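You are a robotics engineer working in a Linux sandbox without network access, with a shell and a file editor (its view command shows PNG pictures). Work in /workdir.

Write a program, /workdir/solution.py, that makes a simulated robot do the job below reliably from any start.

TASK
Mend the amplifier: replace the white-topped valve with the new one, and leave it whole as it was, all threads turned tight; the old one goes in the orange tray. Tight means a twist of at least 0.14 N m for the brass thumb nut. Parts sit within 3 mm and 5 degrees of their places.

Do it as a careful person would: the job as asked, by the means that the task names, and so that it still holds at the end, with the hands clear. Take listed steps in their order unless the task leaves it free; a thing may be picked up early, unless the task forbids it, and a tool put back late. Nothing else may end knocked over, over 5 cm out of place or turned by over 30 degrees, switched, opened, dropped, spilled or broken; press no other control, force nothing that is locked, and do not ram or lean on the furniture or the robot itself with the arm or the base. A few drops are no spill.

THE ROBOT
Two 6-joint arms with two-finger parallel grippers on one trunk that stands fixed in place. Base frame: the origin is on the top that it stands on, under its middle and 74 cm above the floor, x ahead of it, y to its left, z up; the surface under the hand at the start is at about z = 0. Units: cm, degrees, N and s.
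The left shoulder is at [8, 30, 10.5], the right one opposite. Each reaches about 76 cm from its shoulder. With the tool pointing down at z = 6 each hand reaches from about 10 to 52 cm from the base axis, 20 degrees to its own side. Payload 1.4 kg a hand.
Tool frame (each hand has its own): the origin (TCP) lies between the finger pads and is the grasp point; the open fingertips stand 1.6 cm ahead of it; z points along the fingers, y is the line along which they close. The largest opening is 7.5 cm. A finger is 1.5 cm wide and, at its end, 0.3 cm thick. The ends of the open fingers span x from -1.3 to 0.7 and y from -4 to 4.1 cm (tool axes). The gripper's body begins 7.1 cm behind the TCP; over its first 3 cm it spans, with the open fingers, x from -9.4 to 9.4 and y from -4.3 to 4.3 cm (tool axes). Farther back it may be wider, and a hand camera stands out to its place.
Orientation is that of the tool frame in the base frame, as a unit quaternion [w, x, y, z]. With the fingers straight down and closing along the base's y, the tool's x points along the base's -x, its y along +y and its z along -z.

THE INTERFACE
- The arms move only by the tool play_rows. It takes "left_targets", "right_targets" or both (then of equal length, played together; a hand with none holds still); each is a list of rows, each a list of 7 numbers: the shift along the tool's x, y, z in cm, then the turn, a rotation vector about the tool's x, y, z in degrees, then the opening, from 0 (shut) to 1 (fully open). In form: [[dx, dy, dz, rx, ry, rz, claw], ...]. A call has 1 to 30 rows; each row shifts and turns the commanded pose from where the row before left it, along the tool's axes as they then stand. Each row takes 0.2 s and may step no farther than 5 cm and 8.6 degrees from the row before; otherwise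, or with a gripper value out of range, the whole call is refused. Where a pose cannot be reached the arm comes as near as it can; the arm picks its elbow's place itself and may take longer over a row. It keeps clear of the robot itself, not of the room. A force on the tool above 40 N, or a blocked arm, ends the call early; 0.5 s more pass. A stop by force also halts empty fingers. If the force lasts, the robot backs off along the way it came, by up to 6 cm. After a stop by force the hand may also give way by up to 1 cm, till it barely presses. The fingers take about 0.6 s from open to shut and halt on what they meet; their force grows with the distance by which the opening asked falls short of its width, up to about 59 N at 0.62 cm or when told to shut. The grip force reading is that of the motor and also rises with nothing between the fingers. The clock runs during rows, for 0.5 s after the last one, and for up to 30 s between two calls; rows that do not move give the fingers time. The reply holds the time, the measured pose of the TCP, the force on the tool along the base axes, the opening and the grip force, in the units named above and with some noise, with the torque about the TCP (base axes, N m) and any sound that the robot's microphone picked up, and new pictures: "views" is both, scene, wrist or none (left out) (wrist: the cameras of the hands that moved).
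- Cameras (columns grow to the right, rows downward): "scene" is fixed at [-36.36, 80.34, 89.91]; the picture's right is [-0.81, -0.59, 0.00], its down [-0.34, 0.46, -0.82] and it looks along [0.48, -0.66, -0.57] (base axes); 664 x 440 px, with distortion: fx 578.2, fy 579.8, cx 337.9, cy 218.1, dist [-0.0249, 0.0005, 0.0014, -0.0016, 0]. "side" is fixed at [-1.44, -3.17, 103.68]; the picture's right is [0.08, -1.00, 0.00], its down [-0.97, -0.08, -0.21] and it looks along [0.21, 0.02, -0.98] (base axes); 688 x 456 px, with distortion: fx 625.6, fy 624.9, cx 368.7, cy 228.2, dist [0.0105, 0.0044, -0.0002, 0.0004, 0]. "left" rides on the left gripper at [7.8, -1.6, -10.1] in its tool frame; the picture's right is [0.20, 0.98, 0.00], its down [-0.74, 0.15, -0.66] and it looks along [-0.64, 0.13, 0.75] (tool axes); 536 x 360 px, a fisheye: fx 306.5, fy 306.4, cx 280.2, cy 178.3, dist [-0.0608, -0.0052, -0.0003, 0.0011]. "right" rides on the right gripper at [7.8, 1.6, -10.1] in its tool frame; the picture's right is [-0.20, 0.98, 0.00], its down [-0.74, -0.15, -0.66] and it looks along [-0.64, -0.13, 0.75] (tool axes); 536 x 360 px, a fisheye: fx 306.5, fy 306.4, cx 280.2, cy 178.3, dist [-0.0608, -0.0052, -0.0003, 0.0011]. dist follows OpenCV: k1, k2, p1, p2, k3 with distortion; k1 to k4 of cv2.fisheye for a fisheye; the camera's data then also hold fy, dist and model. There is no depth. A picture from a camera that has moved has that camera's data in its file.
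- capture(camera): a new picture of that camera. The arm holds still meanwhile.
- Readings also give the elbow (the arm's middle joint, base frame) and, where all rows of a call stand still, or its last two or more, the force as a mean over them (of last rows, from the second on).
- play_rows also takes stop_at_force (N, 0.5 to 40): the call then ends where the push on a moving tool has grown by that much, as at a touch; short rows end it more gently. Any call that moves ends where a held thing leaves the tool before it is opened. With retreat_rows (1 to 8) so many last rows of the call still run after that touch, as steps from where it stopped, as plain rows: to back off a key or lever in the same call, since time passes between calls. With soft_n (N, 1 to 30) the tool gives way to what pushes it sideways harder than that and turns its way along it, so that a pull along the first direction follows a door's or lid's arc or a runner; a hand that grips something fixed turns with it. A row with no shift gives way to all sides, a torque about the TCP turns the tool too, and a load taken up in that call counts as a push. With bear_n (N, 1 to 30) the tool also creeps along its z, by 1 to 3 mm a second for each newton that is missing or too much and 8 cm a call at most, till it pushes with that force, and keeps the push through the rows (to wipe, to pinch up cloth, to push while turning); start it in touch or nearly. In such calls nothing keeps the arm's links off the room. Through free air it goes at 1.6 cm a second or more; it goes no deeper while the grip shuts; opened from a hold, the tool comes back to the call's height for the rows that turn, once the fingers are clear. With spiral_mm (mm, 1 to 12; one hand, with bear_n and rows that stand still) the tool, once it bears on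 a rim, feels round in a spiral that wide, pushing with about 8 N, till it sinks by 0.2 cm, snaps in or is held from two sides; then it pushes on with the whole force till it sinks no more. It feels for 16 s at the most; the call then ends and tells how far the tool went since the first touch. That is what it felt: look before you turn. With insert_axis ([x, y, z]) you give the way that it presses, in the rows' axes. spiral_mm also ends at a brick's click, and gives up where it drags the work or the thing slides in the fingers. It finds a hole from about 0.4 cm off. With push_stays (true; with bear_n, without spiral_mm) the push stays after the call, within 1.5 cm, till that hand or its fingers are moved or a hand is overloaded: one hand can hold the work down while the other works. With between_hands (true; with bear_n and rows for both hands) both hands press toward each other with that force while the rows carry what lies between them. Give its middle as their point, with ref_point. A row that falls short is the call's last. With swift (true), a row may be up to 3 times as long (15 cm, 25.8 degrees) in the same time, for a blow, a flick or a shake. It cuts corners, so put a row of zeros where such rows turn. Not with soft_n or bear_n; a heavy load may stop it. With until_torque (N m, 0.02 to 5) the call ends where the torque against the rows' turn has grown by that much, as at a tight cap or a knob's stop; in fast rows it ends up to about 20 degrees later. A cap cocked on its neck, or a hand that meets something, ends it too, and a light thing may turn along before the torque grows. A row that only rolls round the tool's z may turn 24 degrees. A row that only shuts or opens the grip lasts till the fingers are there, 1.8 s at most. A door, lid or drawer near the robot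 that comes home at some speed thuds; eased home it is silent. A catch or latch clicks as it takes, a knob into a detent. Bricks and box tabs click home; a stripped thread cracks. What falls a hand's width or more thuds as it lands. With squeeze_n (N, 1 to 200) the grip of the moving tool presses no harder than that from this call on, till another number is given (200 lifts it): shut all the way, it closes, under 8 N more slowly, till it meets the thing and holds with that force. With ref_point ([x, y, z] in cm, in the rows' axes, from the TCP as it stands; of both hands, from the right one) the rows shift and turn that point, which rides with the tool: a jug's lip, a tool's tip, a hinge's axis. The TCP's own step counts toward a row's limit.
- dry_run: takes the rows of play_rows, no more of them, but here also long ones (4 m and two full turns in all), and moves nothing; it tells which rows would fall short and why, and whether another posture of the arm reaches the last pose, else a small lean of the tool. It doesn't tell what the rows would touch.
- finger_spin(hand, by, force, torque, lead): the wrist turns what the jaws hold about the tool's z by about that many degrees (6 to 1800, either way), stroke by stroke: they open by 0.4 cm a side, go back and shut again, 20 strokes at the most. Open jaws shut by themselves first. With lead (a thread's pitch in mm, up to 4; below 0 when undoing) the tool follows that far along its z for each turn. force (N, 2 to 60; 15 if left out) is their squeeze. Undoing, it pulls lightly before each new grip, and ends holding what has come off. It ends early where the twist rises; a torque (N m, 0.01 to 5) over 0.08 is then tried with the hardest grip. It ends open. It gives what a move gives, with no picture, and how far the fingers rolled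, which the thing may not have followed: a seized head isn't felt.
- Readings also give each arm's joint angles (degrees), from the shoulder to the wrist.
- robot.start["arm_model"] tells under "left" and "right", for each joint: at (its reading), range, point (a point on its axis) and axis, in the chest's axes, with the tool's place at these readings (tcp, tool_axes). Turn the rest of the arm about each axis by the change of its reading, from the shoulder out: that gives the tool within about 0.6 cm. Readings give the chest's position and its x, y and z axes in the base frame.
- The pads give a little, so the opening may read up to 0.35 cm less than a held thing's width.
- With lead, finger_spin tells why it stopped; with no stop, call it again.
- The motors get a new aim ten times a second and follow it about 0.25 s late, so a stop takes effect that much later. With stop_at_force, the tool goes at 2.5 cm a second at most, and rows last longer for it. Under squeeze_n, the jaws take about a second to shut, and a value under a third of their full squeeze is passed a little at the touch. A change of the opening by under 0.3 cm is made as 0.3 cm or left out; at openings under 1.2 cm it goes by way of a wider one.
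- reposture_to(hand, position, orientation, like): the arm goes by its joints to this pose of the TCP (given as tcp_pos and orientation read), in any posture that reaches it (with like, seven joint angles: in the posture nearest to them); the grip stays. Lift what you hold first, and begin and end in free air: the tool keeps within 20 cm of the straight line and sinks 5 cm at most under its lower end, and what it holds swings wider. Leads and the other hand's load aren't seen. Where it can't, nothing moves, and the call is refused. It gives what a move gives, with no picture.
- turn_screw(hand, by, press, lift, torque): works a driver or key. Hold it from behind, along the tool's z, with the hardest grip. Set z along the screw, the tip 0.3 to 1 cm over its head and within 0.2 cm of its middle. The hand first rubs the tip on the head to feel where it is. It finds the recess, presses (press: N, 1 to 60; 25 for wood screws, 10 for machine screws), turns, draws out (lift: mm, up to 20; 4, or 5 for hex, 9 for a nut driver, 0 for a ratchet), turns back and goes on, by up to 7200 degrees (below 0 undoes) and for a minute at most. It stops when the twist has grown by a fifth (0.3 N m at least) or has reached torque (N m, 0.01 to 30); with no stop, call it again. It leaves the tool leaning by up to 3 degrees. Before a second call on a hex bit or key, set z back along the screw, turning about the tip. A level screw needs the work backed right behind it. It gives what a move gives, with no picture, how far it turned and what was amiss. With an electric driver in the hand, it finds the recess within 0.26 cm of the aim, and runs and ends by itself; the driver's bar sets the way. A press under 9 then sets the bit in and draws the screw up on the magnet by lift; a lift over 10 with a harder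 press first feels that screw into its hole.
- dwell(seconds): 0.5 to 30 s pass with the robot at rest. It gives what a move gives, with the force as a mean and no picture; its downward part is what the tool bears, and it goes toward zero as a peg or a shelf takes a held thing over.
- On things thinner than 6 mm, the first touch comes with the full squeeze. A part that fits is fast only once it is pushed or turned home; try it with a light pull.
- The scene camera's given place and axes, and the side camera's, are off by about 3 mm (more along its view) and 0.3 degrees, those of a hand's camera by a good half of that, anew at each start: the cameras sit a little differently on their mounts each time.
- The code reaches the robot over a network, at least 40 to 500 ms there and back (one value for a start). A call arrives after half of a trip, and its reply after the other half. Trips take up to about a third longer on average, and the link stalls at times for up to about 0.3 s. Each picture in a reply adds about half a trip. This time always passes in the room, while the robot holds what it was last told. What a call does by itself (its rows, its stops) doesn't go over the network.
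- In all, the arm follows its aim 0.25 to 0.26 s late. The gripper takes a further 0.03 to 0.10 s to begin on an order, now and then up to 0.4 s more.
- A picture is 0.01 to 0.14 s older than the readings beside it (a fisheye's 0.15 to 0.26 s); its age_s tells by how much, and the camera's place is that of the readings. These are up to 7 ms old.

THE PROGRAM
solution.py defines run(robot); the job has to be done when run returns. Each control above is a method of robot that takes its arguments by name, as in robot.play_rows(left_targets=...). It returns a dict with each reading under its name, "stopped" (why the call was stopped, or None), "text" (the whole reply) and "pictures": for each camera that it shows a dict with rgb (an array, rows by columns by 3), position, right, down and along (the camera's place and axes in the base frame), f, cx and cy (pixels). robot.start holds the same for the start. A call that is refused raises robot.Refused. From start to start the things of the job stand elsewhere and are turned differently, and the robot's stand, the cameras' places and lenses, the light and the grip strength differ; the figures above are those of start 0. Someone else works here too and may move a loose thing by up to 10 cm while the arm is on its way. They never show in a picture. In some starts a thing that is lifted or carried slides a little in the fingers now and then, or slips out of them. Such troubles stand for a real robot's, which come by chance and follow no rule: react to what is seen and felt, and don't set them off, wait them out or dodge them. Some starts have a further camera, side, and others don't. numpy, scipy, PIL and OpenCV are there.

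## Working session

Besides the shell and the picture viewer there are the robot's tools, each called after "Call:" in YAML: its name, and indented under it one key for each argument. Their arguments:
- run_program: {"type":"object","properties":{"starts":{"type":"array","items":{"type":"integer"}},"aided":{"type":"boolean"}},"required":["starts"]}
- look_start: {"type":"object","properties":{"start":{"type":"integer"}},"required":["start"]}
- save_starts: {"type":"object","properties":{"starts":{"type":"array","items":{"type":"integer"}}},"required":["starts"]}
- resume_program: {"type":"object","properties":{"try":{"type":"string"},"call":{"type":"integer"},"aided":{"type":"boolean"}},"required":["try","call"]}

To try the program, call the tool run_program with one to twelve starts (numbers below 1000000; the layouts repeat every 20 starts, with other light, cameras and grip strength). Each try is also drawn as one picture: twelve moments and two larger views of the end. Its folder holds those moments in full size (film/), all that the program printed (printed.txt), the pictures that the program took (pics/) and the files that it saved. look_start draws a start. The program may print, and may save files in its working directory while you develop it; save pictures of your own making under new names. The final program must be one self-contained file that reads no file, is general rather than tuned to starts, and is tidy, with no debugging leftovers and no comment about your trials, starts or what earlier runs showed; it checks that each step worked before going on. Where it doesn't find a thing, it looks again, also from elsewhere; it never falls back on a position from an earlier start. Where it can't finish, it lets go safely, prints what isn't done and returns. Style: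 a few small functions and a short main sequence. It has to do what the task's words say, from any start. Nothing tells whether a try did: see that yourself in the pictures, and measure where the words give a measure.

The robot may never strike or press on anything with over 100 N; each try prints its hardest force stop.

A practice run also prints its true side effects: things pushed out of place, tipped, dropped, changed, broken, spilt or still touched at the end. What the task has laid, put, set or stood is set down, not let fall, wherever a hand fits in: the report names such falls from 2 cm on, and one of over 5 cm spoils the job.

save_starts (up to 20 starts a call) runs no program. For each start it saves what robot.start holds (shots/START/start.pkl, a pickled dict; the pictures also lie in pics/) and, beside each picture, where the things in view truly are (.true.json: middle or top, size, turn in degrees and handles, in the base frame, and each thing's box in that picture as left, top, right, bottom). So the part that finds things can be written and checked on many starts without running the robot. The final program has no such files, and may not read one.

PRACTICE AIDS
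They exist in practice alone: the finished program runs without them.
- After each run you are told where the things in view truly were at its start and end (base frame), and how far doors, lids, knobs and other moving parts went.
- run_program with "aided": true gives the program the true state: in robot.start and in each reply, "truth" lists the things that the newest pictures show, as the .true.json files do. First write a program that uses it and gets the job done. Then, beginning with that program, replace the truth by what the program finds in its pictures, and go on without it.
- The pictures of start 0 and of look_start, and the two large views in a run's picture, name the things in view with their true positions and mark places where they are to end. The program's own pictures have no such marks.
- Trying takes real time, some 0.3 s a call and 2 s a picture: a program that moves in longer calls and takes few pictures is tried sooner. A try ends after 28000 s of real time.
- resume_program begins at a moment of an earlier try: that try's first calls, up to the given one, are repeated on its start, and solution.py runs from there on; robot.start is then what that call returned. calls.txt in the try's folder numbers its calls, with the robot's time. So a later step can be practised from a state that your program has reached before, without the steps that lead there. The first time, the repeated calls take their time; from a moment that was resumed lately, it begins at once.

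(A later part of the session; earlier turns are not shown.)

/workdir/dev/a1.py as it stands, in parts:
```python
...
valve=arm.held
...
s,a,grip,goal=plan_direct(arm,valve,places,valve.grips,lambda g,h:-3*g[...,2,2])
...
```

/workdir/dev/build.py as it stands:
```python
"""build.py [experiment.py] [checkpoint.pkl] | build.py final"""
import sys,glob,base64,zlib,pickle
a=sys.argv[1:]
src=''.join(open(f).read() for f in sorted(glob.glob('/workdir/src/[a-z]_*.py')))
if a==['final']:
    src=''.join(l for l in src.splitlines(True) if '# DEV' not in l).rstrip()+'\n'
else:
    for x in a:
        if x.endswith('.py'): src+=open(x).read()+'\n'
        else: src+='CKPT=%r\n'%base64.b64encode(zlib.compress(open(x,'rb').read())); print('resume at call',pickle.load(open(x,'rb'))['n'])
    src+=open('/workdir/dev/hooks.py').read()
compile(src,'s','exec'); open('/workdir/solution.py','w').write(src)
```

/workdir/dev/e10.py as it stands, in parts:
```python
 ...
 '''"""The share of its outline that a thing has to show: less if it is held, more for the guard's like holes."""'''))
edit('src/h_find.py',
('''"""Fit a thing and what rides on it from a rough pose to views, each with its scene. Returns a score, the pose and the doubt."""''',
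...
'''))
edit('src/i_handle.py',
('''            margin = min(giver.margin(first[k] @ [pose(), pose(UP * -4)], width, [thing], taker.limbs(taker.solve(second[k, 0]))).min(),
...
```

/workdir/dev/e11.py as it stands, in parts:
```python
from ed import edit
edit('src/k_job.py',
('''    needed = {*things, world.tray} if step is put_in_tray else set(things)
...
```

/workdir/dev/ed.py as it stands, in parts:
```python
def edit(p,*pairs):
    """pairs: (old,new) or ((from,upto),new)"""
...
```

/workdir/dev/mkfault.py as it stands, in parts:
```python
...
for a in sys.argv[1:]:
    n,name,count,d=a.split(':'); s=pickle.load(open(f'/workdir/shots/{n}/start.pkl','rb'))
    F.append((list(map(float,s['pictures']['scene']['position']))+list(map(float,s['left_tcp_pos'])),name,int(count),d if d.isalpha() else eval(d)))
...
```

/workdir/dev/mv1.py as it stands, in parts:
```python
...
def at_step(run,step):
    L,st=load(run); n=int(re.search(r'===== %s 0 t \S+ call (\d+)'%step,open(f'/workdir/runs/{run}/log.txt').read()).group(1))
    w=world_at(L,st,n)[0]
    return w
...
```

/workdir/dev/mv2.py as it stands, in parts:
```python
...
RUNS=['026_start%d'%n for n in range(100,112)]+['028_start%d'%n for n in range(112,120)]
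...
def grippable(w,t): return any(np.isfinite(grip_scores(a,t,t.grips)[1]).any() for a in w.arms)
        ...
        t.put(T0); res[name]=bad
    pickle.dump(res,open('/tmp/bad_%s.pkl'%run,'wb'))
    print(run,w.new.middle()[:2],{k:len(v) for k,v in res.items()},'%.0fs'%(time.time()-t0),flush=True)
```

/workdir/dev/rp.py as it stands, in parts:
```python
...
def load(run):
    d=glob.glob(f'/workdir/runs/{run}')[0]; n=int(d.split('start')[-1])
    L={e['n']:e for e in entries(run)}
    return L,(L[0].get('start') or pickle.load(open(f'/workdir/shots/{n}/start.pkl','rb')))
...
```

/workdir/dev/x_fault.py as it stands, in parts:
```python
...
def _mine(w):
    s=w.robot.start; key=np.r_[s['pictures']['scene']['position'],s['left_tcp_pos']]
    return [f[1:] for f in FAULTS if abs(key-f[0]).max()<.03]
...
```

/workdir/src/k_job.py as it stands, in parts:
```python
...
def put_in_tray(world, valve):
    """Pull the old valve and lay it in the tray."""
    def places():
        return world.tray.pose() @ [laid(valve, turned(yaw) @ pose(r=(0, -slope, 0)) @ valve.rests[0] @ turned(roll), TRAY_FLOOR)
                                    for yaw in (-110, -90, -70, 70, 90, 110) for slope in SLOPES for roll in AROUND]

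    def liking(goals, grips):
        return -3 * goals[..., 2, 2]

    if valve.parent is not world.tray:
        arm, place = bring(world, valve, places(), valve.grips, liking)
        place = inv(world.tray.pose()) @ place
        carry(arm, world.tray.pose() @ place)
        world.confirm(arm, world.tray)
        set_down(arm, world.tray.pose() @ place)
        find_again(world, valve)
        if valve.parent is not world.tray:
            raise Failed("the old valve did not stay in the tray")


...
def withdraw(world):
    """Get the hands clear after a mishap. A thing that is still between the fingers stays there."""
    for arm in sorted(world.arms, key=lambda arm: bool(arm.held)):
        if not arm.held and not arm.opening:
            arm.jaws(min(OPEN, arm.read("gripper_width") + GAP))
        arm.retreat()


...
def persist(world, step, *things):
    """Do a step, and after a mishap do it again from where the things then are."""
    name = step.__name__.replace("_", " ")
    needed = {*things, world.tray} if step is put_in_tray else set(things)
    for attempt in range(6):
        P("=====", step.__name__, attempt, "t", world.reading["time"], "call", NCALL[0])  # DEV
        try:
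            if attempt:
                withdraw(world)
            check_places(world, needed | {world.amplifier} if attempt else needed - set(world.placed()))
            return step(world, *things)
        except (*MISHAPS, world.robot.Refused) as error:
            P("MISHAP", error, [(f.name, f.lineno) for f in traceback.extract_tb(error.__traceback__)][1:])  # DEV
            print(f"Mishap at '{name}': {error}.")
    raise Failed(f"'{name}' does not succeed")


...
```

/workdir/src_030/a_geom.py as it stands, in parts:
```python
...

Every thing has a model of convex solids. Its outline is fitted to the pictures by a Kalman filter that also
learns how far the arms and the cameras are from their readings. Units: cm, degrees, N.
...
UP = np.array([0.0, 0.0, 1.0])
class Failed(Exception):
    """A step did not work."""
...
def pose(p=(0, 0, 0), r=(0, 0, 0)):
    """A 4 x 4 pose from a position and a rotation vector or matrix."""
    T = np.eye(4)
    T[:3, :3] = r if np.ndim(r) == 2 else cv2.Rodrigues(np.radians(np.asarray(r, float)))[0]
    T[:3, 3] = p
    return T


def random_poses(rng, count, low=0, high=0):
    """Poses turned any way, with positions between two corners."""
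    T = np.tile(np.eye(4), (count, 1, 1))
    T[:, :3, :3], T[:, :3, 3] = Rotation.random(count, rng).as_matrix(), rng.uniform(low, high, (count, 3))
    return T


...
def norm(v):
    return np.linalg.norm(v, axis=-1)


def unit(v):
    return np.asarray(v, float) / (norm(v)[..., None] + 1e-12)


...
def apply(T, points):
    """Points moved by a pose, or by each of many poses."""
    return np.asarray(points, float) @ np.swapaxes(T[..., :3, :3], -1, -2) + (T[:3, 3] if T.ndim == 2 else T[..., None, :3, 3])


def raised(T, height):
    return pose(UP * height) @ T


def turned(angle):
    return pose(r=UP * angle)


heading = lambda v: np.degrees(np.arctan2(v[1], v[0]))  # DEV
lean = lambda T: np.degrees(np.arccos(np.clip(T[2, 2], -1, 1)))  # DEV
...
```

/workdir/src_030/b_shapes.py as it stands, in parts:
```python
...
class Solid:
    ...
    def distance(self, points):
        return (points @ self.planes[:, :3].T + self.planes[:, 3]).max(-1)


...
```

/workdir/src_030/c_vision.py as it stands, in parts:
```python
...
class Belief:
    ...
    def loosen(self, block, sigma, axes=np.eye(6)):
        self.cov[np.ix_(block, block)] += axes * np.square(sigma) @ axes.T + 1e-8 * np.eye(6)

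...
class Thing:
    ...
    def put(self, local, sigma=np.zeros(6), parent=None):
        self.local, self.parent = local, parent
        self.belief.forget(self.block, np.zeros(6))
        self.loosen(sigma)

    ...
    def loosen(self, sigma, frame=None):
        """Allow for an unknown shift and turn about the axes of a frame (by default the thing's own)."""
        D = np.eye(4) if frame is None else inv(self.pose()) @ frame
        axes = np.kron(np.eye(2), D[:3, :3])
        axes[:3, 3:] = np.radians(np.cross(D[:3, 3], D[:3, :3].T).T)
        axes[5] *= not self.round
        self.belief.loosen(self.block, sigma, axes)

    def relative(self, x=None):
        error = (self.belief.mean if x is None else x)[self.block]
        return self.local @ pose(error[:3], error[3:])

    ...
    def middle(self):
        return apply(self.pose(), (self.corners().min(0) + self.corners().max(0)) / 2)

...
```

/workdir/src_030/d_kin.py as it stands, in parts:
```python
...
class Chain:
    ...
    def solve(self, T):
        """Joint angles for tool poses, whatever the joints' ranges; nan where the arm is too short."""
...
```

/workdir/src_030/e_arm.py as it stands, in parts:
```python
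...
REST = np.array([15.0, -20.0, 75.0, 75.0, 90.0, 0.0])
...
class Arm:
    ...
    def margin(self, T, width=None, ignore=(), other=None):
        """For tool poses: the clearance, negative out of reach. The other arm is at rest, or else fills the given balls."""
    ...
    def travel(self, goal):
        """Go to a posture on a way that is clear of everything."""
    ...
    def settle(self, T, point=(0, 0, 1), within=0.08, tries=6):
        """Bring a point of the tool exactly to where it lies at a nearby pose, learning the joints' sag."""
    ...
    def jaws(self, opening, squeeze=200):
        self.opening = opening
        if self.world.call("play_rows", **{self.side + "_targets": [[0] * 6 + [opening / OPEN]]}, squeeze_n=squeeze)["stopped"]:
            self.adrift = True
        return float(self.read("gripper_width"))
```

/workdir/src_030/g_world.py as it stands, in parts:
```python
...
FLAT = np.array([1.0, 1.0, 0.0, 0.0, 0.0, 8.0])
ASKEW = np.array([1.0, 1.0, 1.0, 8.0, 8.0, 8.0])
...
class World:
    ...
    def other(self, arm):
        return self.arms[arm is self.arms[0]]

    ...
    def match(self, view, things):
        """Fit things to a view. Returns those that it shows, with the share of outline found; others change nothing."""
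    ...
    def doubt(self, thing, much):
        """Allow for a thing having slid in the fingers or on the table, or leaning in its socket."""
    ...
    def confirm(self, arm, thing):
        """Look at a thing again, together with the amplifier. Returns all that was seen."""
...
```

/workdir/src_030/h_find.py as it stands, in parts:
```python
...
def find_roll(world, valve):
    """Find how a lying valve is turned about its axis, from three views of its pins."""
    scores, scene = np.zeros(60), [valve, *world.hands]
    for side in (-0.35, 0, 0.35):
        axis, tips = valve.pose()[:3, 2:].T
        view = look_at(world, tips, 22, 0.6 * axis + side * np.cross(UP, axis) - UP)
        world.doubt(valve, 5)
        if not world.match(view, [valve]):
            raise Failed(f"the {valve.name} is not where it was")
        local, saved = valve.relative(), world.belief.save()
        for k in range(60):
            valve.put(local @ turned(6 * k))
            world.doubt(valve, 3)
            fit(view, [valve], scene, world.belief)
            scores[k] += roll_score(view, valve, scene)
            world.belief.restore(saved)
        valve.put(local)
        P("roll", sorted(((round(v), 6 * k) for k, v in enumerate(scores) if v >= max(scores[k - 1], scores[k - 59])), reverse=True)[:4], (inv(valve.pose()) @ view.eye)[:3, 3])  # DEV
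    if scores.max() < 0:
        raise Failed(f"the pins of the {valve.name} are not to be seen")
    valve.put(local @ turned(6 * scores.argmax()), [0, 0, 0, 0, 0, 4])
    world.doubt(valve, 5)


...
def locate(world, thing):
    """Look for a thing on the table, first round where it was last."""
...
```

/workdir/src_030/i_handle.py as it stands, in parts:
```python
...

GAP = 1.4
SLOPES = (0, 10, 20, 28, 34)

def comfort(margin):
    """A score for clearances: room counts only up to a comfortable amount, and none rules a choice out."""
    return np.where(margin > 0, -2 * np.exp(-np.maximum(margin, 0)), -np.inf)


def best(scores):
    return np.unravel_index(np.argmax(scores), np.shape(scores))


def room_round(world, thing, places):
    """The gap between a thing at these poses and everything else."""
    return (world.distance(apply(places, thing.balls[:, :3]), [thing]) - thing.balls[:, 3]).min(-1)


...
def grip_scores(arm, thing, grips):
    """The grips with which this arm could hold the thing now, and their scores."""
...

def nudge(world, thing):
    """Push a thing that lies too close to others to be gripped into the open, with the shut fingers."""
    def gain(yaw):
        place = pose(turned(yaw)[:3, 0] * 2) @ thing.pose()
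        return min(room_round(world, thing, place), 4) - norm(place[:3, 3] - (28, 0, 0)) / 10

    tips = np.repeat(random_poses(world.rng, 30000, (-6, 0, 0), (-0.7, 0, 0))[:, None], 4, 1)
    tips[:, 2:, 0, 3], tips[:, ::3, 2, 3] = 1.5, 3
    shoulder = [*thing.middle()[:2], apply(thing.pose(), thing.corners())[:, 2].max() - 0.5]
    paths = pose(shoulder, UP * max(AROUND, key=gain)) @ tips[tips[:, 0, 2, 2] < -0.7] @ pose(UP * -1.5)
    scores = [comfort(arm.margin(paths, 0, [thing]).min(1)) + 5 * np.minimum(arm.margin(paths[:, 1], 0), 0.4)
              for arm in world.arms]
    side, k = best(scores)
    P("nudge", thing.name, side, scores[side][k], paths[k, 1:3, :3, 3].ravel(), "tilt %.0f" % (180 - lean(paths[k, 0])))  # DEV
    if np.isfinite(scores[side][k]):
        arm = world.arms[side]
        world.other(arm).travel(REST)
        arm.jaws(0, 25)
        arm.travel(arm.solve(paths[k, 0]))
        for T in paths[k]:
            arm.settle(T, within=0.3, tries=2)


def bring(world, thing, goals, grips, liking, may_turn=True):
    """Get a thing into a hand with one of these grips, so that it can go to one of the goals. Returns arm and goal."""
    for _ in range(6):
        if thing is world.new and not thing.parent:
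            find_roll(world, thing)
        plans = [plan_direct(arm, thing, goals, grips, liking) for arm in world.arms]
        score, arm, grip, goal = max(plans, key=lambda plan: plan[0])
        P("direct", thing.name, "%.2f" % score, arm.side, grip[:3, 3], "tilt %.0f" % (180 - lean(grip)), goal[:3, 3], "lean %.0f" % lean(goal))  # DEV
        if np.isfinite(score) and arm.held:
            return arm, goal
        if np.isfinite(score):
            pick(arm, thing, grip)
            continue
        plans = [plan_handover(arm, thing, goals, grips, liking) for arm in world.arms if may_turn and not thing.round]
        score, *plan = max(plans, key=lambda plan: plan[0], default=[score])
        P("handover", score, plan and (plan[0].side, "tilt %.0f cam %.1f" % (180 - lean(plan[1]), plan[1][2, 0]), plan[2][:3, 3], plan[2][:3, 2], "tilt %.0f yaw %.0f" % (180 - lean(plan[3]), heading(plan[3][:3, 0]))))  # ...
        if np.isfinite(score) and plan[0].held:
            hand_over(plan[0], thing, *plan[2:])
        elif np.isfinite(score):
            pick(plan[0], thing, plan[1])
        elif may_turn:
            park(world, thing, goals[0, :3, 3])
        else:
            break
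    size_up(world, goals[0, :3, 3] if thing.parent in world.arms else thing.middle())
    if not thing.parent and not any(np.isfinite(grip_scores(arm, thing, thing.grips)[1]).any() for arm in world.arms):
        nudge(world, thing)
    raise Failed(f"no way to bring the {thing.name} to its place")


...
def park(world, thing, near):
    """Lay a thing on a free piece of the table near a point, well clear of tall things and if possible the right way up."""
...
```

View /workdir/v/z.png

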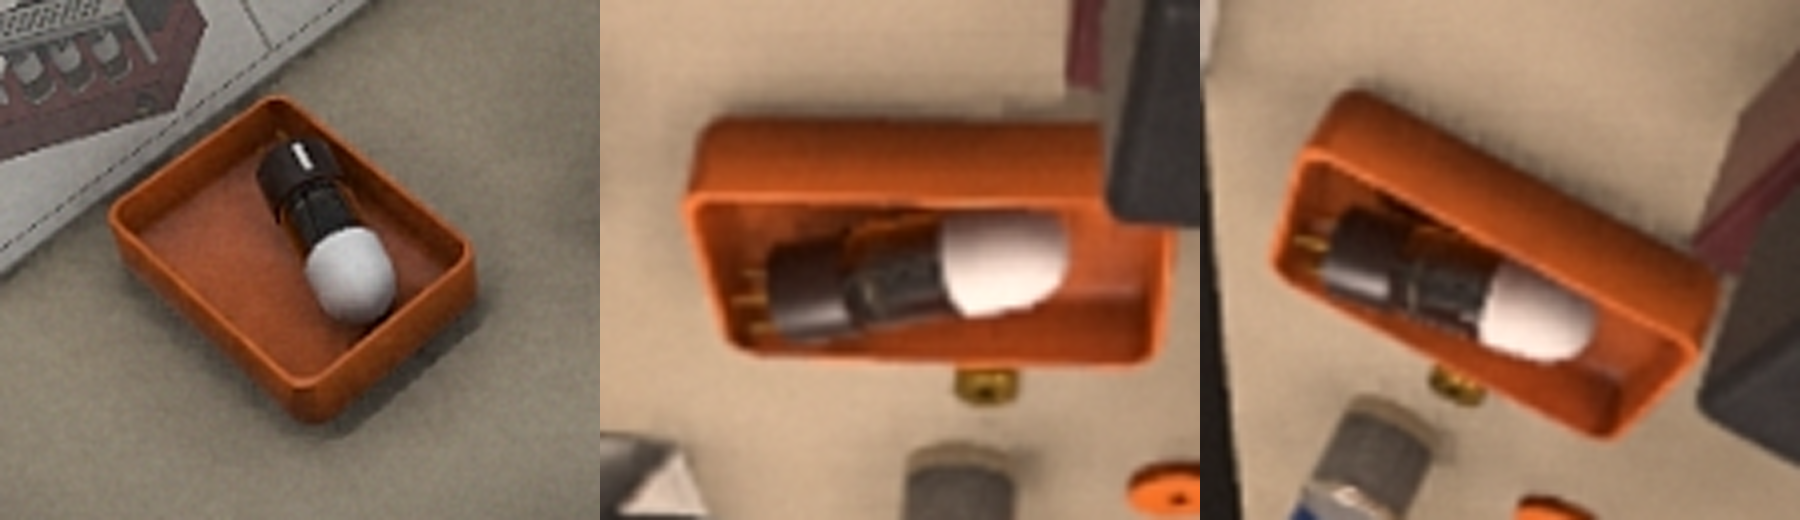

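```bash
cd /workdir; cat > dev/e12.py <<'E'
from ed import edit
edit('src/h_find.py',
 ('from three views of its pins."""','from three views of its pins. Returns whether they showed."""'),
 ('''        if not world.match(view, [valve]):
            raise Failed(f"the {valve.name} is not where it was")
''','''        if not world.match(view, [valve]):
            continue
'''),
 ('''    if scores.max() < 0:
        raise Failed(f"the pins of the {valve.name} are not to be seen")
    valve.put(local @ turned(6 * scores.argmax()), [0, 0, 0, 0, 0, 4])
    world.doubt(valve, 5)
''','''    valve.put(valve.relative() @ turned(6 * scores.argmax()), [0, 0, 0, 0, 0, 4])
    world.doubt(valve, 5)
    return scores.max() > 0
'''))
edit('src/i_handle.py',
 ('GAP = 1.4\n','GAP, PUSH = 1.4, 2.6\n'),
 (('def nudge(','def bring('),'''def plan_push(world, thing, way):
    """(score, arm, tool poses) for pushing a thing a little in a level direction, with the tips of the shut fingers."""
    place, corners = pose(way * PUSH) @ thing.pose(), apply(thing.pose(), thing.corners())
    grips = np.array([place, raised(place, thing.lift)])[:, None] @ thing.grips
    access = max(arm.margin(grips, thing.width + GAP, [thing]).min(0).max() for arm in world.arms)
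    gain = min(room_round(world, thing, place), 2) + 2 * access - norm(place[:3, 3] - (28, 0, 0)) / 10
    edge = thing.middle() + way * np.min((corners - thing.middle()) @ way)
    tips = np.repeat(random_poses(world.rng, 20000, (-2, 0, 0), (0.8, 0, 0))[:, None], 4, 1)
    tips[:, 2:, 0, 3], tips[:, ::3, 2, 3] = PUSH, 3
    paths = pose([*edge[:2], corners[:, 2].max() - 0.5], UP * heading(way)) @ tips[tips[:, 0, 2, 2] < -0.7] @ pose(UP * -1.5)
    scores = [comfort(arm.margin(paths, 0, [thing]).min(1)) + 5 * np.minimum(arm.margin(paths[:, 1], 0), 0.4)
              for arm in world.arms]
    side, k = best(scores)
    return scores[side][k] + 4 * gain, world.arms[side], paths[k]


def nudge(world, thing):
    """Push a thing that lies too close to others to be gripped towards the open."""
    ways = [sign * axis for axis in thing.pose()[:3, :3].T if abs(axis[2]) < 0.6 for sign in (-1, 1)]
    score, arm, path = max((plan_push(world, thing, way) for way in ways), key=lambda plan: plan[0])
    P("nudge", thing.name, arm.side, score, path[1:3, :3, 3].ravel(), "tilt %.0f" % (180 - lean(path[0])), thing.middle())  # DEV
    if np.isfinite(score):
        world.other(arm).travel(REST)
        arm.jaws(0, 25)
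        arm.travel(arm.solve(path[0]))
        for T in path:
            arm.settle(T, within=0.3, tries=2)


'''),
 ('''        if thing is world.new and not thing.parent:
            find_roll(world, thing)
''','''        if may_turn and thing is world.new and not thing.parent and not find_roll(world, thing):
            park(world, thing, thing.middle())
            continue
'''),
 ('''    ways = [sign * axis for axis in thing.pose()[:3, :3].T if abs(axis[2]) < 0.6 for sign in (-1, 1)]
''','''    along = heading(thing.pose()[:3, 2 if abs(thing.pose()[2, 2]) < 0.7 else 0])
    ways = [turned(along + yaw)[:3, 0] for yaw in (0, 90, 180, 270)]
'''))
edit('src/k_job.py',
 ('''        world.confirm(arm, world.tray)
''','''        world.tray.loosen(ASKEW * 0.2)
        world.confirm(arm, world.tray)
'''),
 ('for attempt in range(6):','for attempt in range(8):'))
E
PYTHONPATH=dev python3 dev/e12.py; diff -r src src_030 | grep -c '^[<>]'; cd dev; cat > mv4.py <<'E'
from mv2 import *
for run in RUNS[int(sys.argv[1])::2]:
    res=pickle.load(open('/tmp/bad_%s.pkl'%run,'rb'))
    if not any(res.values()): continue
    w=at_step(run,'plug_in')
    for name,t in (('valve',w.new),('guard',w.guard)):
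        T0=t.pose(); out=[]
        for T in res[name]:
            t.put(T); s='(%.0f,%.0f,%.0f):'%(*t.middle()[:2],heading(T[:3,2 if name=='valve' else 0]))
            for k in range(4):
                along = heading(t.pose()[:3, 2 if abs(t.pose()[2, 2]) < 0.7 else 0])
                (sc,arm,path),yaw=max(((plan_push(w,t,turned(along+yaw)[:3,0]),yaw) for yaw in (0,90,180,270)),key=lambda p:p[0][0])
                if not np.isfinite(sc): s+='X'; break
                s+='%s%.1f'%('albr'[yaw//90],arm.margin(path[1],0))
                t.put(pose(turned(along+yaw)[:3,0]*PUSH)@t.pose())
                if room_round(w,t,t.pose())<0: s+='!'
                if grippable(w,t): s+='+'; break
            out.append(s)
        t.put(T0)
        if out: print(run[-3:],name,' '.join(out),flush=True)
E
(OMP_NUM_THREADS=1 timeout 570 python3 mv4.py 0 > /tmp/m0 2>&1 & OMP_NUM_THREADS=1 timeout 570 python3 mv4.py 1 > /tmp/m1 2>&1; wait); sort /tmp/m0 /tmp/m1
```

```text
56
100 guard (48,-32,161):l0.4+ (52,-39,-168):r0.4+ (48,-33,158):l0.4+ (49,-33,158):l0.4+ (40,-40,176):a0.4a0.5a0.9+ (46,-41,-170):r0.2+ (49,-40,170):r0.3+
102 guard (35,-37,178):r0.1+
102 valve (40,-15,53):l0.6!+ (41,-20,85):l-0.1+ (40,-14,57):l0.4!+ (40,-15,60):l0.5!+ (39,-16,59):b0.5b0.8+
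104 valve (17,27,147):r1.2+ (16,26,145):b-0.3+ (12,27,90):r-0.3+ (22,25,94):l0.5+
106 guard (47,-28,161):l0.6+ (39,-36,179):r0.5+ (45,-27,178):l0.0+
106 valve (27,3,-90):l-0.4+ (27,1,-77):a0.4l-0.5+ (35,3,-98):r0.2+ (36,-0,-92):r-0.3+ (35,-5,-88):r0.4+ (35,6,-81):r-0.0+
108 valve (14,-29,104):b0.4+ (27,-24,115):l-0.2+
109 guard (23,37,1):r0.5+ (29,36,1):b0.5+ (23,38,-3):r0.6+
109 valve (26,-5,6):r0.0+ (30,-7,-34):r0.6+ (30,-13,-35):b0.1+ (31,-6,-45):r1.0+ (31,-8,-48):r0.6+ (31,-15,-52):b0.3+ (32,-16,-48):b0.1!b0.4+ (31,-7,-27):r0.4+ (29,-6,-21):r0.4+ (28,-7,-21):r0.6+ (30,-8,-28):r0.4+
110 valve (32,2,34):b0.2+ (31,0,27):l1.3+ (33,5,37):b0.3+ (32,3,17):b0.1+ (33,-6,-6):b-0.1+
113 valve (43,-7,108):r-0.1+ (46,-4,142):a0.6+ (43,-8,121):r-0.4+ (49,-11,133):a0.5a0.9r0.5+ (48,-15,139):a0.7+ (43,-7,92):a1.1+ (45,-2,140):r0.8+ (42,-2,106):r0.3+ (42,-6,112):r-0.4+ (51,-2,92):l0.2+
114 guard (23,-34,164):r0.3+
114 valve (37,-17,-61):b1.0b0.9+ (36,-4,-46):r0.4l1.2r0.7l1.5 (36,-14,-45):b0.2b1.1+ (37,-15,-50):b0.2b0.5+ (37,-2,-49):r0.5r0.5+ (32,-3,-79):a0.9+ (38,-15,-93):r0.1!+ (39,-16,-89):b0.7b0.5r-0.0+ (33,-4,-46):l1.2r0.6l0.4r0.6 (36,-15,-57):b0.4+ (36,-7,-64):r0.6+ (36,-14,-44):b0.3+
115 valve (16,-27,-153):l0.5+
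117 valve (38,0,62):r0.0+ (48,-8,70):l0.4!+
118 guard (32,-14,-160):l0.0+
119 guard (21,-25,-140):l0.4+ (24,-22,-136):l-0.1+ (26,-20,-125):l-0.0+ (29,-18,-128):l0.1+
119 valve (41,-15,-29):b0.5+ (42,-14,-27):b0.4+ (41,-18,-22):l0.7b0.3b0.4+
```

```bash
cd /workdir; cat > dev/e13.py <<'E'
from ed import edit
edit('src/i_handle.py',
 ('''    gain = min(room_round(world, thing, place), 2) + 2 * access - norm(place[:3, 3] - (28, 0, 0)) / 10
''','''    been_there = norm((place - thing.last)[:3, 3]) < PUSH
    gain = comfort(room_round(world, thing, place) + 0.2) + 2 * (access - been_there) - norm(place[:3, 3] - (28, 0, 0)) / 10
'''))
E
PYTHONPATH=dev python3 dev/e13.py; cd dev; sed -i 's/t.put(T); s=/t.put(T); t.last=T0; s=/; s/                t.put(pose(turned(along+yaw)/                t.last=t.pose(); t.put(pose(turned(along+yaw)/; s/range(4):/range(6):/' mv4.py
(OMP_NUM_THREADS=1 timeout 570 python3 mv4.py 0 > /tmp/m0 2>&1 & OMP_NUM_THREADS=1 timeout 570 python3 mv4.py 1 > /tmp/m1 2>&1; wait); sort /tmp/m0 /tmp/m1 | tr ' ' '\n' | grep -E '^1|!|X|[0-9][albr]' | tr '\n' ' '
```

```text
100 (46,-41,-170):b0.5r0.3+ 102 102 (40,-15,53):b0.3!r0.3!+ (40,-14,57):b0.5r0.5!+ (40,-15,60):b0.4b0.4+ (39,-16,59):b0.4b1.3+ 104 106 106 (27,3,-90):a1.2l-0.5+ 108 109 109 (26,-5,6):a0.5r0.3+ (32,-16,-48):b0.2!b0.0+ 110 (32,2,34):l0.7l1.2+ 113 (43,-7,108):a0.6r-0.3+ (49,-11,133):l0.4b0.5+ 114 114 (37,-17,-61):b1.0b0.9+ (36,-4,-46):r0.4r0.5+ (36,-14,-45):b0.3b0.9+ (37,-15,-50):b0.2b0.4+ (37,-2,-49):r0.6r0.4+ (38,-15,-93):b0.5r0.1+ (39,-16,-89):b0.8b0.8r-0.1+ (33,-4,-46):l0.6b0.5l0.5a0.3r0.5r0.9 115 117 (48,-8,70):X 118 119 (24,-22,-136):b0.8l0.1+ 119 (41,-18,-22):l0.7b0.3b0.4+ 
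```

```bash
cd /workdir/dev; python3 - <<'E'
import pickle
K=[]
for n in range(20,40):
    s=pickle.load(open(f'/workdir/shots/{n}/start.pkl','rb')); K.append(list(map(float,s['pictures']['scene']['position']))+list(map(float,s['left_tcp_pos'])))
open('x_jam.py','w').write('PINKEYS=%r\n'%K+'''
_persist=persist
def _grippable(w,t): return any(np.isfinite(grip_scores(a,t,t.grips)[1]).any() for a in w.arms)
def _ways(t):
    along = heading(t.pose()[:3, 2 if abs(t.pose()[2, 2]) < 0.7 else 0])
    return [turned(along + yaw)[:3, 0] for yaw in (0, 90, 180, 270)]
def jam(w,t):
    s=w.robot.start; pins=t is w.new and abs(np.r_[s['pictures']['scene']['position'],s['left_tcp_pos']]-np.array(PINKEYS)).max(1).min()<.03
    for count in range(5):
        T0=t.pose(); ways=_ways(t); found=None
        for seq in [q for k in range(5-count) for q in itertools.combinations_with_replacement(range(4),k) if not {0,2}<=set(q) and not {1,3}<=set(q)]:
            Ts=[pose(sum((ways[i] for i in seq[:k]),np.zeros(3))*PUSH)@T0 for k in range(len(seq)+1)]
            if seq and min(room_round(w,t,T) for T in Ts[1:])<.2: continue
            t.put(Ts[-1]); axis,tips=Ts[-1][:3,2:].T
            if pins: bad=all(w.distance(tips-np.arange(2,16)[:,None]*unit(.6*axis+sd*np.cross(UP,axis)-UP),[t],clutter=False).min()<0 for sd in (-.35,0,.35))
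            else: bad=not _grippable(w,t)
            t.put(T0,FLAT*.1)
            if bad: found=seq; break
        print('test: jam',t.name,'pins' if pins else 'grip',found,np.round(t.middle(),1),NCALL[0])
        if not found: return
        _room=globals()['room_round']; globals()['room_round']=lambda *a:5
        score,arm,path=plan_push(w,t,ways[found[0]]); globals()['room_round']=_room
        if not np.isfinite(score): return
        w.other(arm).travel(REST); arm.jaws(0,25); arm.travel(arm.solve(path[0]))
        for T in path: arm.settle(T,within=.3,tries=2)
        withdraw(w); locate(w,t); t.last=pose((0,0,0))
def persist(w,step,*things):
    if step in (plug_in,put_guard_on): _persist(w,jam,*things)
    return _persist(w,step,*things)
''')
E
python3 build.py x_jam.py; cat fakeall.sh; timeout 500 bash fakeall.sh 10 6 2>&1 | tail -30 | cut -c1-200
```

```text
cd /workdir/dev; export OMP_NUM_THREADS=1 OPENBLAS_NUM_THREADS=1
echo ${@:-$(seq 0 19)} | tr ' ' '\n' | xargs -P2 -I{} sh -c 'echo "{}: $(timeout 280 python3 fake.py {} 1 2>&1 | grep -v withdraw | cut -c1-90 | tail -5 | sed "s/The new valve is in.*/OK/" | tr "\n" " ")"'
10: #1128 no way to bring the new valve to its place Mishap at 'plug in': no way to bring the new valve to its place. Stopped: 'plug in' does not succeed. Not done: plug in the new valve, put the guar
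6: #1090 no way to bring the new valve to its place Mishap at 'plug in': no way to bring the new valve to its place. Stopped: 'plug in' does not succeed. Not done: plug in the new valve, put the guard
```

```bash
cd /workdir/dev; cat fake.py | cut -c1-220 | head -60
```

```text
"""fake.py start: runs solution.py on a kinematic stand-in (no vision, no physics)"""
import sys,os,json,glob,pickle,time
D='/tmp/fake/'+sys.argv[1]; os.makedirs(D,exist_ok=True); os.chdir(D)
exec(compile(open('/workdir/solution.py').read(),'/workdir/solution.py','exec'))
def all_truth(n):
    out={}
    for m in (n,(n+20)%40):
        for f in glob.glob(f'/workdir/shots/{m}/pics/*.true.json'):
            j=json.load(open(f))
            for t in (j if isinstance(j,list) else j.get('things',[])):
                if 'centre' in t: out[t['name'],tuple(t['centre'])]=t
    return list(out.values())
class Fake:
    class Refused(Exception): pass
    def __init__(s,n):
        s.start=pickle.load(open(f'/workdir/shots/{n}/start.pkl','rb')); s.start['truth']=all_truth(n); s.t=0
        s.cmd={h:tool_pose(s.start,h) for h in ('left','right')}; s.ch={h:Chain(s.start,h) for h in s.cmd}; s.q={h:s.ch[h].solve(s.cmd[h]) for h in s.cmd}; s.w={h:7.5 for h in s.cmd}; s.thick={h:0 for h in s.cmd}
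    def resume(s):
        import base64,zlib
        st=pickle.loads(zlib.decompress(base64.b64decode(CKPT)))['state']; s.start.update(st['reading'])
        for h,a in zip(s.cmd,st['arms']): s.cmd[h]=a['command']; s.q[h]=s.ch[h].solve(tool_pose(s.start,h)); s.w[h]=s.start[h+'_gripper_width']
    def reply(s):
        r=dict(time=round(s.t,1),stopped=None,text='',pictures={})
        for h in s.cmd:
            T=s.ch[h].tool(s.q[h]); r[h+'_tcp_pos']=T[:3,3].tolist(); r[h+'_orientation']=np.roll(Rotation.from_matrix(T[:3,:3]).as_quat(),1).tolist(); r[h+'_gripper_width']=s.w[h]
        return r
    def play_rows(s,**k):
        for h in s.cmd:
            rows=k.get(h+'_targets',[]); assert len(rows)<=30
            for r in rows:
                f=3 if k.get('swift') else 1; assert norm(np.array(r[:3]))<=5*f and norm(np.array(r[3:6]))<=8.6*f and 0<=r[6]<=1,r
                s.cmd[h]=s.cmd[h]@pose(r[:3],r[3:6]); c=s.ch[h].solve(s.cmd[h]); s.q[h]=np.clip(s.q[h],c-FRICTION,c+FRICTION); s.w[h]=r[6]*7.5 or s.thick[h]; s.t+=.2
        s.t+=.7; return s.reply()
    def dwell(s,seconds): return s.reply()
    def reposture_to(s,**k): return s.reply()
    def capture(s,camera): return dict(stopped=None,text='',pictures={camera:s.start['pictures'][camera]})
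def _match(w,view,things):
    for t in things: w.belief.forget(t.block,np.zeros(6))
    return {t:.9 for t in things}
World.match=_match
NAMES={'amplifier':'valve amplifier','tray':'orange tray','valve holder':'valve holder','new valve':'valve'}
def candidates(views,thing):
    g=[t for t in TRUTH if t['name']==NAMES[thing.name] and (t['name']!='valve' or t['centre'][2]<3)]
    if not g: h=[t for t in TRUTH if t['name']=='valve holder'][0]['centre']; g=[dict(centre=(h[0],h[1]+44),yaw=20)]
    g=g[0]; return [pose([*g['centre'][:2],0],UP*(g['yaw']+90*(thing.name=='new valve')))]
def recognise(w,views,thing,poses,askew=0): list(views); thing.put(poses[0]); w.chart([]); return True
def carve(heights,view):
    g=GRID[::2,::2]; H=np.zeros_like(heights); h=[t for t in TRUTH if t['name']=='valve holder'][0]['centre']
    H[(g[...,1]<h[1]-21)|(g[...,0]>h[0]+25)]=28
    for t in TRUTH:
        if 'leaflet' in t['name'] or 'micro' in t['name'] or 'foam' in t['name']:
            d=g-t['centre']
            if 'leaflet' in t['name']: H=np.maximum(H,((abs(d[...,1])<20)*np.clip((d[...,0]+7)*3.3,0,28)).astype(int))
            else: H[norm(d[...,:2])<3]=8
    d=g-h-[20,23,0]; H=np.maximum(H,((abs(d[...,1])<20)*np.clip((d[...,0]+8)*3.3,0,28)).astype(int))
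    for y in (-30,30): H[(abs(g[...,0]-6)<5)&(abs(g[...,1]-y)<10)]=4
    H[norm(g)<6]=12
    return H
def pick_out_old_valve(w): w.old=w.valves[1]
def check_places(w,s): pass
```

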